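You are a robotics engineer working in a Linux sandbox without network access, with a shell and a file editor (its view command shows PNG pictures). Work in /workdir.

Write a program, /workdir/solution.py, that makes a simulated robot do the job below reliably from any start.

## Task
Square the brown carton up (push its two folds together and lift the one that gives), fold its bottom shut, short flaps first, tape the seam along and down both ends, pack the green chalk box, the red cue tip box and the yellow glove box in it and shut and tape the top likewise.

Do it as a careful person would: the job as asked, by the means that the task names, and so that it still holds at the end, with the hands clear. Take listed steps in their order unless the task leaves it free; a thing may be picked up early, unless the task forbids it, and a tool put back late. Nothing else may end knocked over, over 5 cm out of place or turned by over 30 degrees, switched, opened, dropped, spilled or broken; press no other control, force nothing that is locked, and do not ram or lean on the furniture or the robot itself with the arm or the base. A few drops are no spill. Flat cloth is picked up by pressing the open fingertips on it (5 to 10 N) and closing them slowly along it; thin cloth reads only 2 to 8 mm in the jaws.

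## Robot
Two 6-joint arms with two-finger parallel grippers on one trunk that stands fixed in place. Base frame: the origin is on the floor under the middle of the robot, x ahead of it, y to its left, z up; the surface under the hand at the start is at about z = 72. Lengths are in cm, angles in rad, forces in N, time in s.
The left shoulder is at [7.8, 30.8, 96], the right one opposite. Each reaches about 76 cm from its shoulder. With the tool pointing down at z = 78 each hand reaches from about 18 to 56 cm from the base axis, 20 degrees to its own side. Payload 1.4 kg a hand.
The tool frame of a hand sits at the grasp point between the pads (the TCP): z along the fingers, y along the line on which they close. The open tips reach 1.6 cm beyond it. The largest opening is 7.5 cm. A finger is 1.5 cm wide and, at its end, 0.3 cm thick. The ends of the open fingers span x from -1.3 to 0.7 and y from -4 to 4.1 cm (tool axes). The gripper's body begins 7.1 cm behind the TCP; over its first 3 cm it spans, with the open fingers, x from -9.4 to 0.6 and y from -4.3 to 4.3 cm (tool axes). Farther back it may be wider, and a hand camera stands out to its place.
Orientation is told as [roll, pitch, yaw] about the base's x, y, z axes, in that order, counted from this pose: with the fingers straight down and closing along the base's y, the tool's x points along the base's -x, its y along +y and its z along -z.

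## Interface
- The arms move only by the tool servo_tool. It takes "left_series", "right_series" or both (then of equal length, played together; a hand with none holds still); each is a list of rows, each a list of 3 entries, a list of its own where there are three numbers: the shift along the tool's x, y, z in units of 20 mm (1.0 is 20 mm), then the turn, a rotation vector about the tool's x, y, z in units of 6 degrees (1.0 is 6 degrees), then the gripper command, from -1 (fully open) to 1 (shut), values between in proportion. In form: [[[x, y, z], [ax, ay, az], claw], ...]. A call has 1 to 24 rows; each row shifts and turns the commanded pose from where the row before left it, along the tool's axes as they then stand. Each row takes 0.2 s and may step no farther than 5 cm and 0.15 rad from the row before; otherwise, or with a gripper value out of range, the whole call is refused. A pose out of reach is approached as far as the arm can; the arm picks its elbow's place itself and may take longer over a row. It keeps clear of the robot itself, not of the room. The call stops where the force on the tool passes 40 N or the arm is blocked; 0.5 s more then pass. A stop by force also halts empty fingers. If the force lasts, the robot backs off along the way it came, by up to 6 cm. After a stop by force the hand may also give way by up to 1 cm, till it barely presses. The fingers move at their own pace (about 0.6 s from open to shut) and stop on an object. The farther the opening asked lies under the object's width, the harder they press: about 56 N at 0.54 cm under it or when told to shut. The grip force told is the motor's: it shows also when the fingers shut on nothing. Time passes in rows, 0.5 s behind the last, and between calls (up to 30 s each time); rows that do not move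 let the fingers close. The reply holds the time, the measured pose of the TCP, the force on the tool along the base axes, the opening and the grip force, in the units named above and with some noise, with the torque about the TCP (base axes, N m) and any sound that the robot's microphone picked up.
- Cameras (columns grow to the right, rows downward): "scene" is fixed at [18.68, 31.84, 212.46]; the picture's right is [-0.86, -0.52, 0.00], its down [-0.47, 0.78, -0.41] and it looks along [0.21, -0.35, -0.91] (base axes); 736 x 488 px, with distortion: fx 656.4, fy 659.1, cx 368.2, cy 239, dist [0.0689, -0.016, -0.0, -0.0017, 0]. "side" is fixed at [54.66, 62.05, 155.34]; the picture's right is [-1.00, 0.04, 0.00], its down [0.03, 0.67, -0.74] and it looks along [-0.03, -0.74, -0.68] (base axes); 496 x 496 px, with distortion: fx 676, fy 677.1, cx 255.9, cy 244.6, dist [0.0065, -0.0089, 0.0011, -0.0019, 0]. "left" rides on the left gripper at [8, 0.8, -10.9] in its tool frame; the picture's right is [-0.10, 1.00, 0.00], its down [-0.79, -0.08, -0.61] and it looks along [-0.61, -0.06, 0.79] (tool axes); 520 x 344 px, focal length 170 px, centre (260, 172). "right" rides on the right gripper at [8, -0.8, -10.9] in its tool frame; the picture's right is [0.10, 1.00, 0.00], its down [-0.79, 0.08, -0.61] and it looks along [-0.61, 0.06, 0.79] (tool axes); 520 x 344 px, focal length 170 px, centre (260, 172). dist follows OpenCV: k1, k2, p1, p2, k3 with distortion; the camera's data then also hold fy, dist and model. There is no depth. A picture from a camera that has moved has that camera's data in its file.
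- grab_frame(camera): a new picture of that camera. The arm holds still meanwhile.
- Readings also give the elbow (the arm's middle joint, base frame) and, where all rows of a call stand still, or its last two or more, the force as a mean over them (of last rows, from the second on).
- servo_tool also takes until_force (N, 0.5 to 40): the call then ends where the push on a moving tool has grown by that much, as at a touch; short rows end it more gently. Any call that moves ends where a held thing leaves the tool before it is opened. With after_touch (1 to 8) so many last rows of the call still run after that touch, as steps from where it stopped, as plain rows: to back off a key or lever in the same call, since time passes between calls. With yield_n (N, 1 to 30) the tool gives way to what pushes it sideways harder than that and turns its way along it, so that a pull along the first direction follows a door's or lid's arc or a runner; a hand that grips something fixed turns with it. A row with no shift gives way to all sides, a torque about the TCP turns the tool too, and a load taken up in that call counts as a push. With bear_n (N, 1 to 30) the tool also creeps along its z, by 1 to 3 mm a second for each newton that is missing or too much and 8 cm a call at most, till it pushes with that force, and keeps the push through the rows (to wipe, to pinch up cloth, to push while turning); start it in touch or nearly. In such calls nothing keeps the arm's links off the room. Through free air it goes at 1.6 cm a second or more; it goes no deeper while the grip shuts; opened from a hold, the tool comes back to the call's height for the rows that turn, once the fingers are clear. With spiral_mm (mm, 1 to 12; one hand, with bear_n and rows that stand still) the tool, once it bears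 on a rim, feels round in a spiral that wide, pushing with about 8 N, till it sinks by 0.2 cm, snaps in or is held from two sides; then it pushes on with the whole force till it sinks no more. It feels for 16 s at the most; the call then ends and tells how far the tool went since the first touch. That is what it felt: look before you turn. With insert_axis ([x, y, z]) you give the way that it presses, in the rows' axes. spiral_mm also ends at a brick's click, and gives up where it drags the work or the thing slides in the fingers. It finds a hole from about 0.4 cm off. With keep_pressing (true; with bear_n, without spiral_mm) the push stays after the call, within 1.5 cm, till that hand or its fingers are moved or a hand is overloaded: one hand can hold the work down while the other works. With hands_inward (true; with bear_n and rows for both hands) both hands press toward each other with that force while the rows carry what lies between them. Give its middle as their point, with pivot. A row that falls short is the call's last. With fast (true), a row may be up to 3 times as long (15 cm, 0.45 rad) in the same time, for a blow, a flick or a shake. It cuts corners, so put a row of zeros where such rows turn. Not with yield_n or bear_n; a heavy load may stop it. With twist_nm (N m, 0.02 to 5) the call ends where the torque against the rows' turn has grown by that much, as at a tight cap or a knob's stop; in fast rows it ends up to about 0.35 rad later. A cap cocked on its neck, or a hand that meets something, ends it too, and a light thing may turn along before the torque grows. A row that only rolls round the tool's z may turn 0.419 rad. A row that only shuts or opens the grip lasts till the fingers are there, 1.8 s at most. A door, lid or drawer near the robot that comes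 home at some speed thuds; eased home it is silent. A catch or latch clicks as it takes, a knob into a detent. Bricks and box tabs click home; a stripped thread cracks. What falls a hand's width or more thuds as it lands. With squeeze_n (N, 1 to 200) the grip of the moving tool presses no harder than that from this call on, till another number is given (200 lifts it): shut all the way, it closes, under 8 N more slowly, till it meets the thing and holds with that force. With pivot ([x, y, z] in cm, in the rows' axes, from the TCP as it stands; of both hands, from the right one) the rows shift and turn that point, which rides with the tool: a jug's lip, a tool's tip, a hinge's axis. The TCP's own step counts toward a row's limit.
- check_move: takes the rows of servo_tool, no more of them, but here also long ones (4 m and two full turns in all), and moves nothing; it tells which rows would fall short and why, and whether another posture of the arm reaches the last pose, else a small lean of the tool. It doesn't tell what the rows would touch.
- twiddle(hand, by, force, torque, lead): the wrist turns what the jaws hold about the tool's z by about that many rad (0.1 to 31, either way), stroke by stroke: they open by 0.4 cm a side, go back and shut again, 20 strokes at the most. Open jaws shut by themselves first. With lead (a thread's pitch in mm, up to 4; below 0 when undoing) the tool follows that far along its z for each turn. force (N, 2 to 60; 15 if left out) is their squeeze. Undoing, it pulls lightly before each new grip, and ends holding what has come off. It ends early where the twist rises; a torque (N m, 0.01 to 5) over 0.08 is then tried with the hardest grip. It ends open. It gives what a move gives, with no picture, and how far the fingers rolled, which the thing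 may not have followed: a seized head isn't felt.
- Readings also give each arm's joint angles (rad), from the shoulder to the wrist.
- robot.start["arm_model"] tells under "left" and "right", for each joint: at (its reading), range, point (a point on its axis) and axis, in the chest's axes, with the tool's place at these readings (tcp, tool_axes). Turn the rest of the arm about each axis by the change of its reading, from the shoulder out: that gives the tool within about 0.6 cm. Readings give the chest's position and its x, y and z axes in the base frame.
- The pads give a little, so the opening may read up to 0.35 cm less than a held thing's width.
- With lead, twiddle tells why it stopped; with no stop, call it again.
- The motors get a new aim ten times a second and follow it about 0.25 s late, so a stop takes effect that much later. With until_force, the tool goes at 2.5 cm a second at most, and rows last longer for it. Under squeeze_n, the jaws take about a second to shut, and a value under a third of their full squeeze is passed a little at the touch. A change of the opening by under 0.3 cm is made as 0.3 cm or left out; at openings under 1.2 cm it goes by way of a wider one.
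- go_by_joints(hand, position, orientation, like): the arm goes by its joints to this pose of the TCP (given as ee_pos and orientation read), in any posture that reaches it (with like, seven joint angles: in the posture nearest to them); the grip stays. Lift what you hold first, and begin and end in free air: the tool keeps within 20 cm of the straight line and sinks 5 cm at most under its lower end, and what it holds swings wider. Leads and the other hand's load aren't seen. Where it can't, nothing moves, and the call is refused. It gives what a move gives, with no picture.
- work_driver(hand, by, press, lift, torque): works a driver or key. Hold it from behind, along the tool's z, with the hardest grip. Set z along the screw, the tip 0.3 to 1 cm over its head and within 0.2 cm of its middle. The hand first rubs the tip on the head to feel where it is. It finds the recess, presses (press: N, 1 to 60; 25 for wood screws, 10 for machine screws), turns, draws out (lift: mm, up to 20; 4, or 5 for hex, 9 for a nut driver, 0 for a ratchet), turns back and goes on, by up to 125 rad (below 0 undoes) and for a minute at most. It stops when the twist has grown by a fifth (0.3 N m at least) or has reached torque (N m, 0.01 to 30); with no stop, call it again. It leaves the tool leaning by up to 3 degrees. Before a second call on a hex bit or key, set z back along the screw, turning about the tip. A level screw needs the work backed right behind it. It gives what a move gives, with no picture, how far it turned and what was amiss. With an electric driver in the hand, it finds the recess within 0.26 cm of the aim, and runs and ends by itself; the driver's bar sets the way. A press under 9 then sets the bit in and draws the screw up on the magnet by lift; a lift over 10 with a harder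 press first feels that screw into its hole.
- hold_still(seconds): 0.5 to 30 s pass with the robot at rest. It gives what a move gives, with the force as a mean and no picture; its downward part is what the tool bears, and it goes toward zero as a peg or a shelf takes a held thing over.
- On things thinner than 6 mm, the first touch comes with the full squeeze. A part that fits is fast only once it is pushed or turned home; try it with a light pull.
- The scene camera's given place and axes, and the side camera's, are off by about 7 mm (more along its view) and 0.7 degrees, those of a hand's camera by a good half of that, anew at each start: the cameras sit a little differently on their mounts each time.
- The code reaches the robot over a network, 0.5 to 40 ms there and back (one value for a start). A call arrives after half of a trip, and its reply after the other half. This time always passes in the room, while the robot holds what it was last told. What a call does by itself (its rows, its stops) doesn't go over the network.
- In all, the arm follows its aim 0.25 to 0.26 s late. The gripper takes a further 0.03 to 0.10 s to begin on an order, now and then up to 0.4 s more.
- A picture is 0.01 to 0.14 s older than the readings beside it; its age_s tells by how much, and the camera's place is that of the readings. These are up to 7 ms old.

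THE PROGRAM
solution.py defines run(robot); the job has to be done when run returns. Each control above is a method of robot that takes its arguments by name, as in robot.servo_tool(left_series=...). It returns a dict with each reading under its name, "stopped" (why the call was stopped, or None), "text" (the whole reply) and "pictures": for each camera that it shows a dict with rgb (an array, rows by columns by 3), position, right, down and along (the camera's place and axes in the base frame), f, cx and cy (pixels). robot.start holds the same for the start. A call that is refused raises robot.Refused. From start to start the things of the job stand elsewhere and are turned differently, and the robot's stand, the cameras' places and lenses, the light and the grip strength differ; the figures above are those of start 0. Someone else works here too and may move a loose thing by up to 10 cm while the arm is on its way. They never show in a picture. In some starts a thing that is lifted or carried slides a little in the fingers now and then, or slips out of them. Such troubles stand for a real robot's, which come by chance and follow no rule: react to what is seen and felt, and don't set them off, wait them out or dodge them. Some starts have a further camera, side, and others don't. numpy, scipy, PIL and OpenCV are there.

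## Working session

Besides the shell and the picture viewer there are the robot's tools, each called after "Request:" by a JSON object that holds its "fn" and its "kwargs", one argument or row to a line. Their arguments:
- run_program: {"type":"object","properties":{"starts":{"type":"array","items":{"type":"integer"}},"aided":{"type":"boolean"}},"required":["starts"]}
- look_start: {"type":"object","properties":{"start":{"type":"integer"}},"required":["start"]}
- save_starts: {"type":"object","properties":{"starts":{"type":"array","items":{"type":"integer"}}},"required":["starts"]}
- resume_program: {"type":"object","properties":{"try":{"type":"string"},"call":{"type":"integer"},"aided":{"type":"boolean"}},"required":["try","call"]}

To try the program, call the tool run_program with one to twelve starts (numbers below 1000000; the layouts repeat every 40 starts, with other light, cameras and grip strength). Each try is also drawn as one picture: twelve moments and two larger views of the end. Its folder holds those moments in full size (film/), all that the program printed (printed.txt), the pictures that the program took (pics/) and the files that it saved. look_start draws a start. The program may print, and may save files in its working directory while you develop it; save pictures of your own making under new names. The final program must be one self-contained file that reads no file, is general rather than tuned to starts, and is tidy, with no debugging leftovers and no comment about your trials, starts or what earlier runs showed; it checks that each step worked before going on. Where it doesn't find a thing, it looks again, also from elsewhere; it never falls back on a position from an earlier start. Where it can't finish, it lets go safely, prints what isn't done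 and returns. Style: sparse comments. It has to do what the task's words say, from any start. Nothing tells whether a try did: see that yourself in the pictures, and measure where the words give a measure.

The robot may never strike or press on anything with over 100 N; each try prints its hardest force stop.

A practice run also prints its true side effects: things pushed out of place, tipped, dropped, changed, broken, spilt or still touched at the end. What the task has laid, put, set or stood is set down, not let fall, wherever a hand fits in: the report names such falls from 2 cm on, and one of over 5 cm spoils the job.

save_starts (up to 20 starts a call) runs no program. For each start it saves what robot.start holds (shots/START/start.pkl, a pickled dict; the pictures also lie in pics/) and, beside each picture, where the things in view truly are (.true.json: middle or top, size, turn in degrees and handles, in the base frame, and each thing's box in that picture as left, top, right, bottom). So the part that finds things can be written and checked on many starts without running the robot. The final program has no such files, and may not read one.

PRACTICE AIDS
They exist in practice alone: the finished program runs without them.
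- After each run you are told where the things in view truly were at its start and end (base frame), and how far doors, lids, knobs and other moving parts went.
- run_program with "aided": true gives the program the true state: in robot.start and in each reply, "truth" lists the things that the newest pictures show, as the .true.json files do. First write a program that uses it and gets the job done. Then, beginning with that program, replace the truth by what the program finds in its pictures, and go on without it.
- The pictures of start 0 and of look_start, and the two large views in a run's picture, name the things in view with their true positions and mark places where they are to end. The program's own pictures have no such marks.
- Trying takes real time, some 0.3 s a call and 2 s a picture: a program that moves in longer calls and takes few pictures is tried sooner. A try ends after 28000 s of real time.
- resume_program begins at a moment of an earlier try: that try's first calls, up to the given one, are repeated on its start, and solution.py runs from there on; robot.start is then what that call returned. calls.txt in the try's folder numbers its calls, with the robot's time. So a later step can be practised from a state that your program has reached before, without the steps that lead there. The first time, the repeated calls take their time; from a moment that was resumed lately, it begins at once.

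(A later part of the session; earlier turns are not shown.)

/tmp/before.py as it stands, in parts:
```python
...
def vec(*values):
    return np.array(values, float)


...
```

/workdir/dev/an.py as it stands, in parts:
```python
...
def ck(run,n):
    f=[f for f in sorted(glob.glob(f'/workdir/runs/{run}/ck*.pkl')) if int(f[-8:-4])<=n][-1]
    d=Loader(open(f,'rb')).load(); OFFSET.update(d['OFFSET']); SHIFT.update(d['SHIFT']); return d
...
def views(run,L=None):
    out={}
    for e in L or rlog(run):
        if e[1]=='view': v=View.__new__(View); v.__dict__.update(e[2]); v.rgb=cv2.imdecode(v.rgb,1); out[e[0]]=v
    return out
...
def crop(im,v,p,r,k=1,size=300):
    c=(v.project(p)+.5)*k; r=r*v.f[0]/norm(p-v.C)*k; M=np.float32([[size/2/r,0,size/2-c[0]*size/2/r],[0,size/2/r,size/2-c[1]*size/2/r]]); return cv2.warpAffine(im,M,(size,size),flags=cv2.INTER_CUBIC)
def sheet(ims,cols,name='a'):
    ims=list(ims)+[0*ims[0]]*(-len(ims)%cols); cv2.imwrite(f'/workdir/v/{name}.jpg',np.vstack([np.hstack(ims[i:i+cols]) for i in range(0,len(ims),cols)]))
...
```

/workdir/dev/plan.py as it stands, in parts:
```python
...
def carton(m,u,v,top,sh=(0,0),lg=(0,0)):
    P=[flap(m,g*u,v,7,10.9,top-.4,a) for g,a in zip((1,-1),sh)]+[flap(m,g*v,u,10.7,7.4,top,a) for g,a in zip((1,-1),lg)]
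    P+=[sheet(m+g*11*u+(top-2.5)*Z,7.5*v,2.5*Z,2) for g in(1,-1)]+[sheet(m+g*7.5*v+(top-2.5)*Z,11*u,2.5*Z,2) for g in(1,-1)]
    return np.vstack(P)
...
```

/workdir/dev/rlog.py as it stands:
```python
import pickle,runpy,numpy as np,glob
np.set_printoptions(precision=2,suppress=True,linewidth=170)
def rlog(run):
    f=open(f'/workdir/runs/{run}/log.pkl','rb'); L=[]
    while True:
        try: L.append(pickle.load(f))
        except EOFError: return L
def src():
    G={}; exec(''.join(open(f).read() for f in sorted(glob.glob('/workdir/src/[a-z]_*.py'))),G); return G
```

```bash
cd /workdir && ls runs | tail -12 && grep -n -i -E "yellow|glove|trouble|Trouble|again|thud" runs/133_start346/trace.txt | head -40
```

```text
132_start342
132_start343
133_start344
133_start345
133_start346
133_start347
133_start348
133_start349
133_start350
133_start351
133_start352
133_start353
5:  54    88   find yellow box [58.7 6.8 25.1]  f0.77/5.4
21:  88   198   see yellow box off0.9 [58.7 6.6 31.1]  f0.50/2.0 cpu0.4
25: 103   224   see yellow box off0.4 [35.9 10.3 27.9]  f0.70/2.9 f0.55/2.9 cpu0.6
113: 385   758      ! [('heard', 'thud')]
159: 486   934 STEP 8 packing the yellow box
160: 491   942   see yellow box None [35.9 10.3 27.9]  f-1.00/0.0 f-1.00/0.0 cpu2.7
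161: 496   950   see yellow box None [35.9 10.3 27.9]  f-1.00/0.1 f-1.00/0.0 cpu4.5
162: 501   963   see yellow box None [35.9 10.3 27.9]  f-1.00/0.1 f0.00/0.0 cpu5.4
163: 501   963  TROUBLE the yellow box is not to be seen @ look:2118 < act:2660
165: 515   985   see yellow box None [35.9 10.3 27.9]  f-1.00/0.0 f0.00/0.0 cpu2.9
166: 520   993   see yellow box None [35.9 10.3 27.9]  f-1.00/0.0 f0.00/0.0 cpu3.9
167: 525  1004   see yellow box None [35.9 10.3 27.9]  f-1.00/0.0 f0.00/0.0 cpu5.8
168: 525  1004  TROUBLE the yellow box is not to be seen @ look:2118 < act:2660
170: 539  1026   see yellow box None [35.9 10.3 27.9]  f-1.00/0.0 f0.00/0.0 cpu2.7
171: 544  1034   see yellow box None [35.9 10.3 27.9]  f-1.00/0.0 f0.00/0.0 cpu3.8
172: 549  1045   see yellow box None [35.9 10.3 27.9]  f-1.00/0.0 f0.00/0.0 cpu5.5
173: 549  1045  TROUBLE the yellow box is not to be seen @ look:2118 < act:2660
175: 563  1066   see yellow box None [35.9 10.3 27.9]  f-1.00/0.0 f0.00/0.0 cpu2.6
176: 568  1074   see yellow box None [35.9 10.3 27.9]  f-1.00/0.0 f0.00/0.0 cpu3.8
177: 573  1085   see yellow box None [35.9 10.3 27.9]  f-1.00/0.0 f1.00/0.0 cpu5.6
178: 573  1085  TROUBLE the yellow box is not to be seen @ look:2118 < act:2660
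180: 587  1107   see yellow box None [35.9 10.3 27.9]  f-1.00/0.0 f0.00/0.0 cpu2.7
181: 592  1115   see yellow box None [35.9 10.3 27.9]  f-1.00/0.0 f0.00/0.0 cpu3.7
182: 597  1126   see yellow box None [35.9 10.3 27.9]  f-1.00/0.0 f0.00/0.0 cpu5.5
183: 597  1126  TROUBLE the yellow box is not to be seen @ look:2118 < act:2660
185: 611  1147   see yellow box None [35.9 10.3 27.9]  f-1.00/0.0 f0.00/0.0 cpu2.7
186: 616  1156   see yellow box None [35.9 10.3 27.9]  f-1.00/0.0 f0.00/0.0 cpu3.8
187: 621  1166   see yellow box None [35.9 10.3 27.9]  f-1.00/0.0 f0.00/0.0 cpu5.8
188: 621  1166  TROUBLE the yellow box is not to be seen @ look:2118 < act:2660
190: 635  1188   see yellow box None [35.9 10.3 27.9]  f-1.00/0.0 f-1.00/0.0 cpu2.7
191: 640  1196   see yellow box None [35.9 10.3 27.9]  f-1.00/0.0 f0.00/0.0 cpu3.7
192: 645  1207   see yellow box None [35.9 10.3 27.9]  f-1.00/0.0 f0.00/0.0 cpu5.7
193: 645  1207  TROUBLE the yellow box is not to be seen @ look:2118 < act:2660
195: 659  1229   see yellow box None [35.9 10.3 27.9]  f-1.00/0.0 f0.00/0.0 cpu2.7
196: 664  1237   see yellow box None [35.9 10.3 27.9]  f-1.00/0.0 f0.00/0.0 cpu3.9
197: 669  1248   see yellow box None [35.9 10.3 27.9]  f-1.00/0.0 f0.00/0.0 cpu5.7
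198: 669  1248  TROUBLE the yellow box is not to be seen @ look:2118 < act:2660
200: 683  1269   see yellow box None [35.9 10.3 27.9]  f-1.00/0.0 f0.00/0.0 cpu2.6
201: 688  1278   see yellow box None [35.9 10.3 27.9]  f-1.00/0.0 f0.00/0.0 cpu3.7
202: 693  1288   see yellow box None [35.9 10.3 27.9]  f-1.00/0.0 f-1.00/0.0 cpu6.0
```

```bash
cd /workdir && ls runs/133_start346 | head -30; wc -l runs/133_start346/trace.txt; cat dev/tr.sh
```

```text
calls.txt
ck0000.pkl
ck0054.pkl
ck0070.pkl
ck0084.pkl
ck0119.pkl
ck0143.pkl
ck0160.pkl
ck0180.pkl
ck0195.pkl
ck0234.pkl
ck0256.pkl
ck0280.pkl
ck0287.pkl
ck0301.pkl
ck0373.pkl
ck0390.pkl
ck0412.pkl
ck0443.pkl
ck0461.pkl
ck0486.pkl
ck0510.pkl
ck0534.pkl
ck0558.pkl
ck0582.pkl
ck0606.pkl
ck0630.pkl
ck0654.pkl
ck0678.pkl
ck0702.pkl
240 runs/133_start346/trace.txt
#!/bin/bash
# tr.sh RUN [from call] [pattern to drop]: condensed trace
cd /workdir; for d in runs/$1*; do echo "== $d"; awk -v n=${2:-53} '$1+0>=n' $d/trace.txt | grep -v "  find\| done \| ACT ${3:-\|  see}" | sed 's/ cpu[0-9.]*//; s/hand out of reach, approached as far as the arm can/OOR/; s/; the commanded pose is now the measured one//; s/ @ .*//; s/the arm would meet//; s/  */ /g' | cut -c1-150; done
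```

```bash
cd /workdir && sed -n 1,165p runs/133_start346/trace.txt | cut -c1-170; ls runs/133_start346 | tail -12
```

```text
   0     0 STEP 0 finding the things
  54    88   find carton [37.0 -4.9 -145.2 0.7]  f0.94/4.4
  54    88   find green box [47.8 19.7 37.4]  f0.68/5.4
  54    88   find red box [50.8 10.9 53.7]  f0.71/5.5
  54    88   find yellow box [58.7 6.8 25.1]  f0.77/5.4
  54    88   find tape gun [21.0 -41.8 -56.9]  f0.59/3.4
  54    88   corner [48.0 32.0 72.0] [-44.7] offsets [-0.0 0.4 0.3 0.7 0.1 -0.0] [0.0 0.2 0.1 -2.8 0.0 4.6] fixed 6
  54    88 STEP 1 squaring the carton up
  54    88  plan dragging left right room3.0 cpu0.2
  59   124   see carton off0.7 [36.4 -5.2 -145.0 2.9]  f0.93/1.2 cpu0.5
  59   124  plan dragging left right room3.0 cpu0.2
  61   132  ACT dragging
  65   142  done dragging
  70   148   see carton off3.5 [44.7 -10.9 -133.5 0.3]  f0.97/3.1 f0.97/3.1 cpu1.3
  70   148  plan dragging left right room3.0 cpu0.3
  75   169   see carton off0.6 [44.4 -11.1 -134.2 2.0]  f0.96/1.2 cpu0.5
  75   169  ACT dragging
  79   177  done dragging
  84   186   see carton off1.6 [47.3 -15.3 -136.8 2.0]  f0.97/3.0 cpu0.4
  84   186  plan picking left room3.0 cpu0.0
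  88   198   see yellow box off0.9 [58.7 6.6 31.1]  f0.50/2.0 cpu0.4
  88   198  plan picking left room3.0 cpu0.0
  89   200  ACT picking
  92   206  done picking
 103   224   see yellow box off0.4 [35.9 10.3 27.9]  f0.70/2.9 f0.55/2.9 cpu0.6
 103   224  plan dragging left right room3.0 cpu0.3
 108   232   see carton off0.6 [47.0 -15.3 -137.4 2.1]  f0.96/1.0 cpu0.6
 108   232  ACT dragging
 112   241  done dragging
 119   253   see carton off1.2 [47.4 -6.9 -122.7 -0.0]  f0.98/3.0 cpu0.4
 119   253  plan squaring left right room1.7 cpu0.2
 124   262   see carton off0.3 [47.3 -6.8 -123.1 0.4]  f0.98/2.0 cpu0.5
 124   262  ACT squaring
 138   295  done squaring
 143   303   see carton off0.3 [46.5 -8.3 -122.4 38.3]  f0.95/3.0 cpu0.4
 143   303  plan overfolding left right room1.8 cpu0.4
 149   314   see carton off0.4 [46.4 -8.5 -122.6 36.5]  f0.91/1.7 cpu0.6
 149   314  ACT overfolding
 155   336  done overfolding
 160   344   see carton off1.2 [47.1 -7.8 -122.3 87.5]  f0.97/2.7 cpu0.4
 160   344 STEP 2 standing it up
 160   344  plan standing_up right room1.0 cpu0.1
 166   357   see carton off0.6 [46.8 -8.3 -122.2 89.2]  f0.97/2.1 cpu0.4
 166   357  plan standing_up right room0.9 cpu0.1
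 167   359  ACT standing_up
 175   382  done standing_up
 180   388   see carton off3.6 [46.8 -6.6 143.9 -3.3 0.0 0.0 -0.0 -0.0]  f0.95/2.4 f0.95/2.4 cpu1.3
 180   388   hyp Standing [46.8 -6.6 143.8 -3.2 0.0 0.0 -0.0 -0.0] f0.95/2.4 s1119
 180   388   hyp Lying [49.5 -4.7 -137.5 82.8] f0.50/2.9 s828
 180   388  plan shifting left room3.0 cpu0.3
 184   392   see carton off0.3 [46.8 -6.7 144.5 -4.3 0.0 0.0 -0.0 -0.0]  f0.97/1.7 cpu0.4
 184   392  ACT shifting
 190   405  done shifting
 195   411   see carton off1.8 [43.9 -5.8 139.9 -5.0 0.0 0.0 -0.0 -0.0]  f0.93/2.3 cpu0.4
 195   411 STEP 3 folding its bottom shut
 195   411  plan folding_shorts left right room1.1 cpu0.1
 201   426   see carton off0.1 [43.9 -5.9 140.1 -6.0 0.0 0.0 -0.0 -0.0]  f0.96/1.5 cpu0.6
 201   426  ACT folding_shorts
 223   458      ! [('stopped', 'stopped in row 5 (right hand): the held thing left the tool; the commanded pose is now the measured one')]
 227   469  done folding_shorts
 234   476   see carton off1.3 [43.8 -5.6 144.0 -2.9 92.0 92.0 -0.0 -0.0]  f0.96/2.6 cpu0.6
 234   476  plan folding_long left right room2.6 cpu0.5
 239   490   see carton off0.2 [43.7 -5.6 144.2 -2.6 92.0 92.0 -0.0 -0.0]  f0.97/1.7 cpu0.6
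 239   490  ACT folding_long
 251   510  done folding_long
 256   517   see carton off0.9 [44.1 -5.3 143.1 -1.7 92.0 92.0 50.8 -0.1]  f0.97/2.8 cpu0.5
 256   517  plan folding_long right left room2.5 cpu0.5
 262   530   see carton off0.4 [44.0 -5.4 143.7 -2.9 92.0 92.0 50.3 -0.1]  f0.94/1.5 cpu0.6
 262   530  ACT folding_long
 275   553  done folding_long
 280   558   see carton off1.0 [44.5 -4.7 143.5 -1.9 92.0 92.0 57.8 51.7]  f0.94/3.0 cpu0.5
 280   558 STEP 4 taping its bottom
 287   571   see tape gun off0.4 [20.7 -41.9 -57.2]  f0.80/2.2 cpu1.2
 287   571  plan nudging right room2.6 cpu0.3
 291   576   see tape gun off0.2 [20.7 -41.8 -57.4]  f0.76/0.9 cpu1.2
 291   576  ACT nudging
 296   588  done nudging
 301   596   see tape gun off4.2 [35.3 -31.2 -50.5]  f0.76/2.4 f0.76/2.4 cpu5.7
 301   596  plan nudging right room3.0 cpu0.3
 306   609   see tape gun off0.6 [34.9 -31.5 -50.1]  f0.84/1.2 cpu1.3
 306   609  ACT nudging
 310   618  done nudging
 315   621   see tape gun off1.3 [35.0 -36.9 -72.0]  f0.78/2.3 cpu1.2
 315   621  plan taking right room3.0 cpu0.0
 320   631   see tape gun off0.4 [35.0 -37.2 -72.7]  f0.84/1.4 cpu1.1
 320   631  ACT taking
 324   639  done taking
 324   639  plan taping left right room2.7 cpu0.2
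 330   649   see carton off0.1 [44.5 -4.8 143.6 -1.4 92.0 92.0 51.0 51.7]  f0.87/1.1 cpu0.4
 330   649  ACT taping
 335   659      ! [('heard', 'rip')]
 338   663      ! [('heard', 'rip')]
 340   666      ! [('heard', 'rip')]
 342   675      ! [('heard', 'rip')]
 343   677      ! [('heard', 'rip')]
 344   679      ! [('heard', 'rip')]
 345   681      ! [('heard', 'rip')]
 346   683      ! [('heard', 'rip')]
 348   687      ! [('heard', 'rip')]
 351   693      ! [('heard', 'rip')]
 352   696      ! [('heard', 'snap')]
 356   705      ! [('left hand out of reach, approached as far as the arm can', 'row 7 (row 7: the arm would meet the other arm; short by 0.1 cm and 0.07 rad)')]
 357   706      ! [('left hand out of reach, approached as far as the arm can', 'row 1 (row 1: the arm would meet the other arm; short by 0.3 cm and 0.122 rad)')]
 358   706      ! [('left hand out of reach, approached as far as the arm can', 'row 1 (row 1: the arm would meet the other arm; short by 0.2 cm and 0.07 rad)')]
 359   707      ! [('left hand out of reach, approached as far as the arm can', 'row 1 (row 1: the arm would meet the other arm; short by 1.8 cm and 0.122 rad)')]
 359   707  done taping
 373   733   see carton off3.9 [44.9 -1.8 147.2 -0.4 92.0 92.0 90.0 90.0]  f0.91/2.9 f0.91/2.9 cpu1.7
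 373   733   tape [1.0 1.0 1.0 1.0 1.0 1.0]
 373   733 STEP 5 turning it over
 373   733  plan on_axle left right room3.0 cpu1.4
 378   746   see carton off0.2 [44.7 -1.8 147.3 -2.6 92.0 92.0 90.0 90.0]  f0.89/2.6 cpu0.6
 378   746  ACT on_axle
 385   758      ! [('heard', 'thud')]
 385   758  done on_axle
 390   764   see carton off1.2 [36.9 2.6 149.5]  f0.85/2.9 cpu0.5
 390   764   hyp Toppled [36.9 2.7 149.6] f0.85/2.9 s1069
 390   764   hyp Standing [38.6 1.8 147.3 6.7 92.0 92.0 90.0 90.0] f0.70/2.9 s879
 390   764  plan on_axle left right room2.9 cpu0.6
 395   774   see carton off0.6 [36.9 2.3 151.1]  f0.95/1.4 cpu0.7
 395   774  plan on_axle left right room2.7 cpu0.8
 397   778  ACT on_axle
 407   797  done on_axle
 412   807   see carton off0.6 [44.7 -1.8 152.0 1.2 0.0 0.0 0.0 -0.0]  f0.93/2.9 cpu0.6
 412   807   hyp Standing [44.7 -1.8 152.0 1.2 -0.0 0.0 0.0 -0.0] f0.93/2.9 s1339
 412   807   hyp Toppled [46.1 -3.0 154.8] f0.69/2.8 s858
 412   807   tape [0.3 0.4 0.2 1.0 0.4 0.0] 0
 412   807   tape [0.5 0.9 0.6 0.4 0.1 0.0] -5
 412   807   tape [0.5 0.2 0.7 0.4 0.3 0.0] 5
 412   807 STEP 6 packing the green box
 417   815   see green box off0.7 [47.4 19.6 40.2]  f0.74/1.9 f0.74/2.1 cpu0.7
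 417   815  plan picking left room0.6 cpu0.1
 422   824   see green box None [47.4 19.6 40.2]  f0.22/1.7 cpu0.4
 427   834   see green box off0.1 [47.4 19.5 39.9]  f0.76/1.8 f0.79/1.9 cpu0.7
 427   834  plan picking left room0.6 cpu0.1
 429   844  ACT picking
 432   850  done picking
 432   850  plan lowering left room1.5 cpu0.0
 436   855   see carton off0.9 [44.8 -2.2 154.0 3.1 0.0 0.0 -0.0 -0.0]  f0.88/0.8 cpu0.5
 436   855  plan lowering left room0.6 cpu0.0
 437   856  ACT lowering
 443   869  done lowering
 443   869 STEP 7 packing the red box
 448   876   see red box off0.5 [51.0 11.3 55.9]  f0.78/1.7 f0.53/1.8 cpu0.6
 448   876  plan sliding left room3.0 cpu0.0
 452   879   see red box off0.4 [50.8 11.1 54.7]  f0.66/0.9 cpu0.4
 452   879  ACT sliding
 456   887  done sliding
 461   892   see red box off0.6 [55.6 16.6 56.3]  f0.81/2.0 f0.69/2.1 cpu0.7
 466   895   see red box off0.1 [55.6 16.6 57.1]  f0.79/2.1 f0.67/2.1 cpu0.6
 466   895  plan picking left room1.5 cpu0.1
 471   905   see red box off0.4 [55.6 16.4 54.3]  f0.81/0.7 cpu0.4
 471   905  ACT picking
 474   912  done picking
 474   912  plan lowering left room1.5 cpu0.0
 479   919   see carton off0.8 [44.8 -1.9 152.2 1.4 0.0 0.0 -0.0 -0.0]  f0.79/1.3 cpu0.6
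 479   919  plan lowering left room0.7 cpu0.0
 480   921  ACT lowering
 486   934  done lowering
 486   934 STEP 8 packing the yellow box
 491   942   see yellow box None [35.9 10.3 27.9]  f-1.00/0.0 f-1.00/0.0 cpu2.7
 496   950   see yellow box None [35.9 10.3 27.9]  f-1.00/0.1 f-1.00/0.0 cpu4.5
 501   963   see yellow box None [35.9 10.3 27.9]  f-1.00/0.1 f0.00/0.0 cpu5.4
 501   963  TROUBLE the yellow box is not to be seen @ look:2118 < act:2660
 510   979   see carton off0.1 [44.7 -1.9 152.3 0.5 0.0 -0.0 0.0 -0.0]  f0.67/3.0 f0.67/3.0 cpu1.5
 515   985   see yellow box None [35.9 10.3 27.9]  f-1.00/0.0 f0.00/0.0 cpu2.9
ck0750.pkl
ck0774.pkl
ck0798.pkl
ck0822.pkl
ck0846.pkl
film
film.png
log.pkl
pics
printed.txt
solution.py
trace.txt
```

View /workdir/runs/133_start346/film.png

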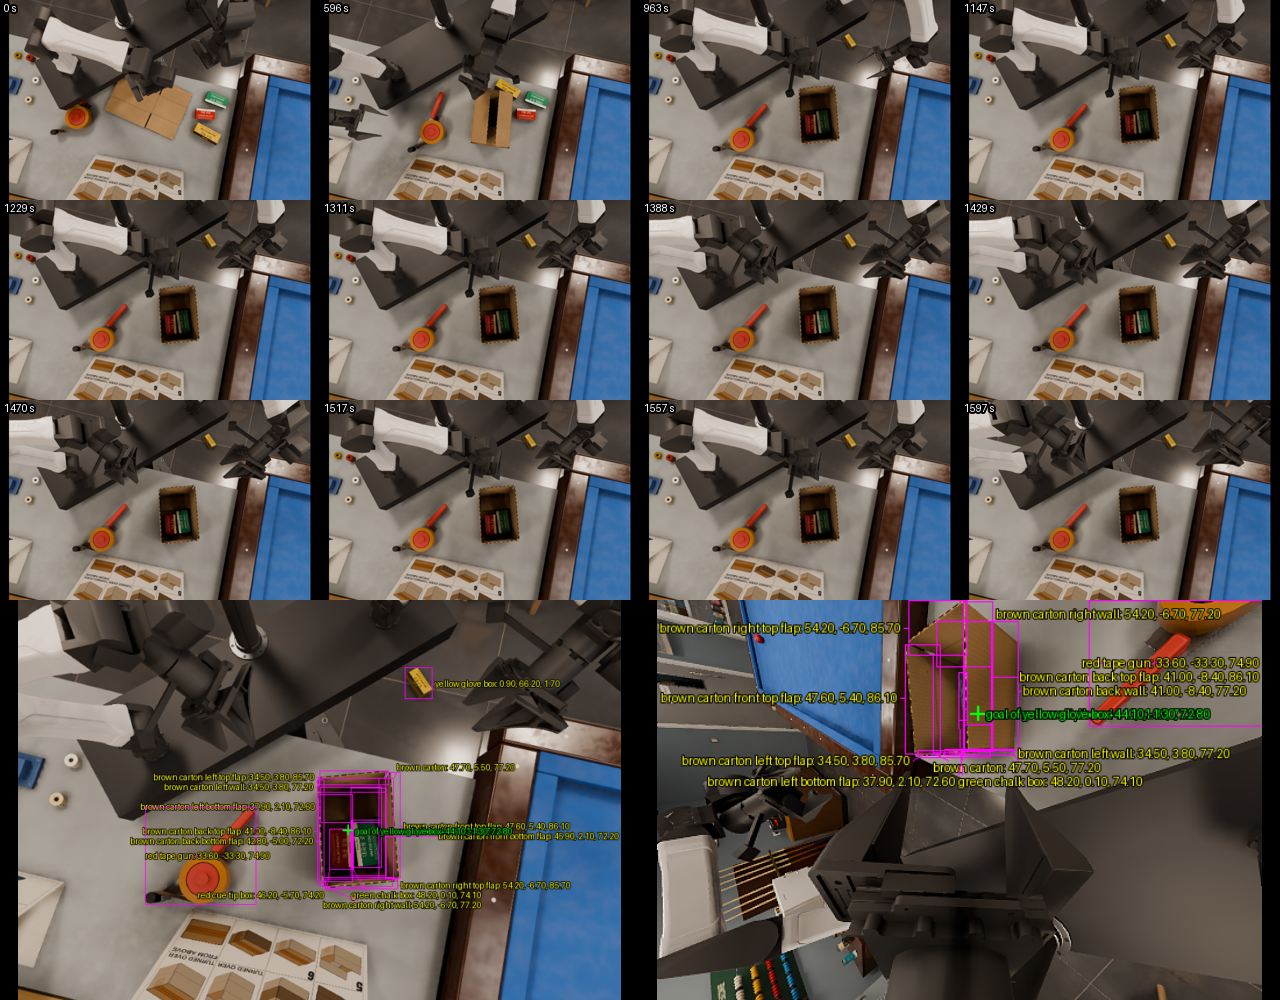

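```bash
cd /workdir && cat dev/an.py | head -80; ls runs/133_start346/pics | awk -F_ '{print $1}' | uniq | tr '\n' ' ' | cut -c1-900
```

```text
import sys,os,pickle,glob,re; sys.path.insert(0,'/workdir/dev')
os.environ['OMP_NUM_THREADS']=os.environ['OPENBLAS_NUM_THREADS']='1'
from rlog import src,rlog
import numpy as np
GG=src(); globals().update(GG)
np.set_printoptions(precision=2,suppress=True,linewidth=190)
class Loader(pickle.Unpickler):
    def persistent_load(s,k): return None if k=='robot' else GG[k]
def ck(run,n):
    f=[f for f in sorted(glob.glob(f'/workdir/runs/{run}/ck*.pkl')) if int(f[-8:-4])<=n][-1]
    d=Loader(open(f,'rb')).load(); OFFSET.update(d['OFFSET']); SHIFT.update(d['SHIFT']); return d
def calls(run): return {e[0]:e for e in rlog(run) if e[1] not in('view','glance','state')}
def q(r,h): return np.delete(r[h+'_joint angles'],2)
def views(run,L=None):
    out={}
    for e in L or rlog(run):
        if e[1]=='view': v=View.__new__(View); v.__dict__.update(e[2]); v.rgb=cv2.imdecode(v.rgb,1); out[e[0]]=v
    return out
def moves(run,a,b,hands=HANDS,frame_=None):
    """tip positions after calls a..b in a frame (origin, axes)"""
    ck(run,a); C=calls(run); o,A=frame_ or (0*Z,np.eye(3))
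    for n in range(a,b+1):
        if n in C and 'left_joint angles' in C[n][3]:
            r=C[n][3]; s=''
            for h in hands: c=chain(h,q(r,h)+OFFSET[h]); s+=' %s tip%s F%s w%.1f'%(h[0],(c.P+c.R@TIP-o)@A,np.round(vec(*r[h+'_force'])@A),r[h+'_opening'])
            print(n,'%.0f'%r['t'],s)
    for h in hands: print(h,'z',c.R[:,2]@A if h==hands[-1] else chain(h,q(r,h)+OFFSET[h]).R[:,2]@A,'x',chain(h,q(r,h)+OFFSET[h]).R[:,0]@A)
def glances(run): return {e[0]:e[2] for e in rlog(run) if e[1]=='glance'}
def flatframe(run,n):
    f=glances(run)[n]['T']['brown carton']; return vec(*f['centre'][:2],72),spin(2,f['yaw']*DEG)
def survey(run):
    """bench and sights of the tour"""
    d=ck(run,min(n for n in [int(f[-8:-4]) for f in glob.glob(f'/workdir/runs/{run}/ck*.pkl')] if n>0)); b=d['job'].bench; V=list(views(run).values())[:23]
    for v in V: v.C,v.A=v.told; OFFSET0={h:OFFSET[h].copy() for h in HANDS}
    S={h:SHIFT[h].copy() for h in HANDS}
    for v in V:
        if v.camera in HANDS:
            h=v.camera; at,axes=b.eyes.mount[h]; C,A=v.told; v.told=C,A
        v.C,v.A=b.eyes.locate(v,b.eyes.fix[v.camera])
    return d,b,[Sight(v,b.white[v.camera]) for v in V]
def draw(v,shape,x,col=(0,255,0),im=None,k=1):
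    im=cv2.resize(v.rgb[...,::-1],None,fx=k,fy=k,interpolation=cv2.INTER_CUBIC) if im is None else im
    for paint,pol in shape(vec(*x)[None]).items(): cv2.polylines(im,np.int32((v.project(pol[0])+.5)*k*16-8),True,col,1,cv2.LINE_AA,4)
    return im
def crop(im,v,p,r,k=1,size=300):
    c=(v.project(p)+.5)*k; r=r*v.f[0]/norm(p-v.C)*k; M=np.float32([[size/2/r,0,size/2-c[0]*size/2/r],[0,size/2/r,size/2-c[1]*size/2/r]]); return cv2.warpAffine(im,M,(size,size),flags=cv2.INTER_CUBIC)
def sheet(ims,cols,name='a'):
    ims=list(ims)+[0*ims[0]]*(-len(ims)%cols); cv2.imwrite(f'/workdir/v/{name}.jpg',np.vstack([np.hstack(ims[i:i+cols]) for i in range(0,len(ims),cols)]))
def gun_x(T): g=T['red tape gun']; return vec(*(vec(*g['centre'])+spin(2,g['yaw']*DEG)@[3.75,.85,0])[:2],g['yaw'])
def acts(run,name):
    out=[]
    for l in open(f'/workdir/runs/{run}/trace.txt'):
        if ' ACT '+name in l: out.append([int(l.split()[0])])
        elif out and len(out[-1])==1 and (' done ' in l or 'TROUBLE' in l): out[-1]+=[int(l.split()[0]),l.strip()[11:50]]
    return out
def why(h,stages,cost=0,top=1):
    """per-stage margins of the best candidate"""
    o=RATE(h,stages,cost,top); n=max(len(s.P) if s.P.ndim>1 else 1 for s in stages); i=o.index[0]; out=[]
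    for s in stages:
        P,R=np.broadcast_to(s.P,(n,3))[i],np.broadcast_to(s.R,(n,3,3))[i]; Q,m=joints(h,P,R); c=chain(h,Q); L=Q+spring(h,c,s.force)
        r=dict(lim=10*m,guard=guard(h,Q,s.opening),link=room(links(c),s.blocks),skin=3*room(skin(c,s.opening,s.held),s.blocks),led=min(10*slack(h,L),guard(h,L,s.opening))+.5); k=min(r,key=r.get)
        if k=='lim': k+=str(np.minimum(Q-OFFSET[h]-LOW,HIGH-Q+OFFSET[h]).argmin()+1 if slack(h,Q)<=m+1e-9 else 'R')
        if k in('skin','link'): k+='#%d'%np.argmin([room(skin(c,s.opening,s.held) if k=='skin' else links(c),[b]) for b in s.blocks])
        out.append('%s%.1f'%(k+':',min(r.values())))
    print('  ',h,'room%.1f cost%.1f'%(o.room[0],o.cost[0]),*out)
RATE=rate
def explain(f,G=None):
    G=G or GG; old=G['rate']
    def r(h,stages,cost=0,keep=60): why(h,stages,cost); return old(h,stages,cost,keep)
    G['rate']=r
    try: p=f(); print('  plan room %.1f'%p.room); return p
    finally: G['rate']=old
def showglance(run,n,r=20,size=330,true=True):
    ck(run,n); L=rlog(run); V=views(run,L); g=[e[2] for e in L if e[1]=='glance' and e[0]==n][-1]; th=GG[g['cls']].__new__(GG[g['cls']]); th.__dict__.update(g['d']); ims=[]; S=[]
    for k in sorted(k for k in V if k<=n)[-3:]:
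        v=V[k]; s=Sight(v,g['white'][v.camera]); S.append(s); p=th.at+th.height*Z
        ims.append(crop(draw(v,th.shape,th.x,k=2),v,p,r,2,size)); m=s.map(th.paint,g['blocks'][1:],norm(p-v.C)); ims.append(crop(cv2.cvtColor(np.uint8(127+127*m),cv2.COLOR_GRAY2BGR),v,p,r,1,size))
    return th,g,S,ims
000 010 012 015 017 021 023 027 029 032 034 037 039 041 044 046 049 051 055 057 060 062 065 066 070 071 072 084 085 086 090 091 092 100 101 102 105 106 107 122 123 124 127 128 129 139 140 141 144 145 146 165 166 167 171 172 173 183 184 185 189 190 191 204 205 206 208 209 210 219 220 221 225 226 227 260 261 262 265 266 267 283 284 285 289 290 291 308 309 310 315 316 317 319 320 321 329 330 331 334 335 336 343 344 345 348 349 350 358 359 360 361 362 403 404 405 408 409 410 420 421 422 425 426 427 442 443 444 447 448 449 452 453 454 457 458 459 466 467 468 478 479 480 482 483 484 491 492 493 496 497 498 501 502 503 509 510 511 521 522 523 526 527 528 531 532 533 540 541 542 545 546 547 550 551 552 555 556 557 564 565 566 569 570 571 574 575 576 579 580 581 588 589 590 593 594 595 598 599 600 603 604 605 612 613 614 617 618 619 622 623 624 627 628 629 636 637 638 641 642 643 646 647 648 651 
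```

```bash
cd /workdir && cat > /tmp/a.py <<'EOF'
from an import *
run='133_start346'
V=views(run); ks=[k for k in sorted(V) if 275<=k<=412 and V[k].camera=='scene']
print(ks)
ims=[]
for k in ks:
    v=V[k]; im=crop(v.rgb[...,::-1].copy(),v,vec(40,2,76),28,1,320); cv2.putText(im,str(k),(5,20),0,.6,(0,255,255),2); ims.append(im)
sheet(ims[:12],4)
for n in (280,373,378,390):
    d=ck(run,n); b=d['job'].bench
    print(n,[(t.name,t.x) for t in b.boxes], b.carton.x)
EOF
dev/py /tmp/a.py; grep -n "class Bench" -A60 src/g_bench.py | head -120
```

```text
[280, 287, 291, 301, 306, 315, 320, 330, 373, 378, 390, 395, 412]
280 [('green box', array([47.78, 19.67, 37.39])), ('red box', array([50.83, 10.94, 53.69])), ('yellow box', array([35.91, 10.26, 27.94]))] [ 44.51  -4.7  143.52  -1.9   92.01  92.03  57.78  51.7 ]
373 [('green box', array([47.78, 19.67, 37.39])), ('red box', array([50.83, 10.94, 53.69])), ('yellow box', array([35.91, 10.26, 27.94]))] [ 44.87  -1.77 147.17  -0.4   92.    92.04  90.    90.01]
378 [('green box', array([47.78, 19.67, 37.39])), ('red box', array([50.83, 10.94, 53.69])), ('yellow box', array([35.91, 10.26, 27.94]))] [ 44.87  -1.77 147.17  -0.4   92.    92.04  90.    90.01]
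390 [('green box', array([47.78, 19.67, 37.39])), ('red box', array([50.83, 10.94, 53.69])), ('yellow box', array([35.91, 10.26, 27.94]))] [ 36.95   2.61 149.52]
18:class Bench:
19-    """What lies where."""
20-
21-    def __init__(self, arms):
22-        self.arms, self.eyes, self.white = arms, Eyes(arms), {}
23-        self.carton, self.gun, self.boxes = Lying([0, 0, -135, 2]), Gun([0, 0, -45]), [Box(paint) for paint in BOXES]
24-        self.fixed, self.loose, self.sights = [TOP, UNSEEN], [], []
25-        self.scene = vec(*arms.robot.start['pictures']['scene']['position'])
26-
27-    def blocks(self, *without):
28-        without += tuple(load.thing for load in self.arms.load.values())
29-        return self.fixed + [grown(b, .6) for thing in self.loose if thing not in without and not thing.floor
30-                             for b in thing.blocks()]
31-
32-    def inside(self, points):
33-        """How far points lie from the table's front edge and from its left one."""
34-        return (points - self.corner) @ self.inward.T
35-
36-    def safe(self, points):
37-        return self.inside(points).min((-1, -2)) + 2
38-
39-    def go(self, h, goal):
40-        """Take a hand somewhere; tells whether the other one had to give way."""
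41-        try:
42-            return self.arms.travel(h, goal, self.blocks())
43-        except NoWay:
44-            self.arms.travel(OTHER[h], TOUR[OTHER[h]][-1], self.blocks())
45-            self.arms.travel(h, goal, self.blocks())
46-            return True
47-
48-    def set_down(self, h, way=None):
49-        """Set down what a hand holds, by default where it was taken."""
50-        arms, load = self.arms, self.arms.load[h]
51-        way = way or load.origin
52-        self.go(h, Way(way.p + 7 * Z, way.R))
53-        arms.move(step=1.5, **{h: Way(way.p + 1.5 * Z)})
54-        arms.move(step=.4, **{h: Way(way.p - .3 * Z)})
55-        arms.load[h], load.thing.x = EMPTY, load.thing.carried(load.origin, *way[:2])
56-        arms.move(rows=2, **{h: Way()})
57-        arms.grip(h, way.opening)
58-        arms.move(**{h: Way(way.p + 7 * Z)})
59-
60-    def tour(self):
61-        arms, views = self.arms, []
62-        for h in HANDS:
63-            p = arms.goal(h)[0]
64-            arms.move(**{h: Way(vec(*p[:2], max(p[2], 103.5)) + 3 * unit((BASE[h] - p) * [1, 1, 0]))})
65-        for h in HANDS:
66-            arms.travel(h, TOUR[h][-1], [UNSEEN])
67-        for h in HANDS:
68-            for angles in TOUR[h]:
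69-                arms.travel(h, angles, [UNSEEN])
70-                views.append(self.eyes.shoot(h))
71-        return views + [self.eyes.shoot('scene')]
72-
73-    def survey(self):
74-        views = self.tour()
75-        points = self.eyes.calibrate(views)
76-        for camera in (*HANDS, 'scene'):
77-            plain = np.vstack([cv2.remap(view.rgb, np.float32(view.project(GRID[25:55, 50:90])), None, 1).reshape(-1, 3)
78-                               for view in views if view.camera == camera]).astype(float)
```

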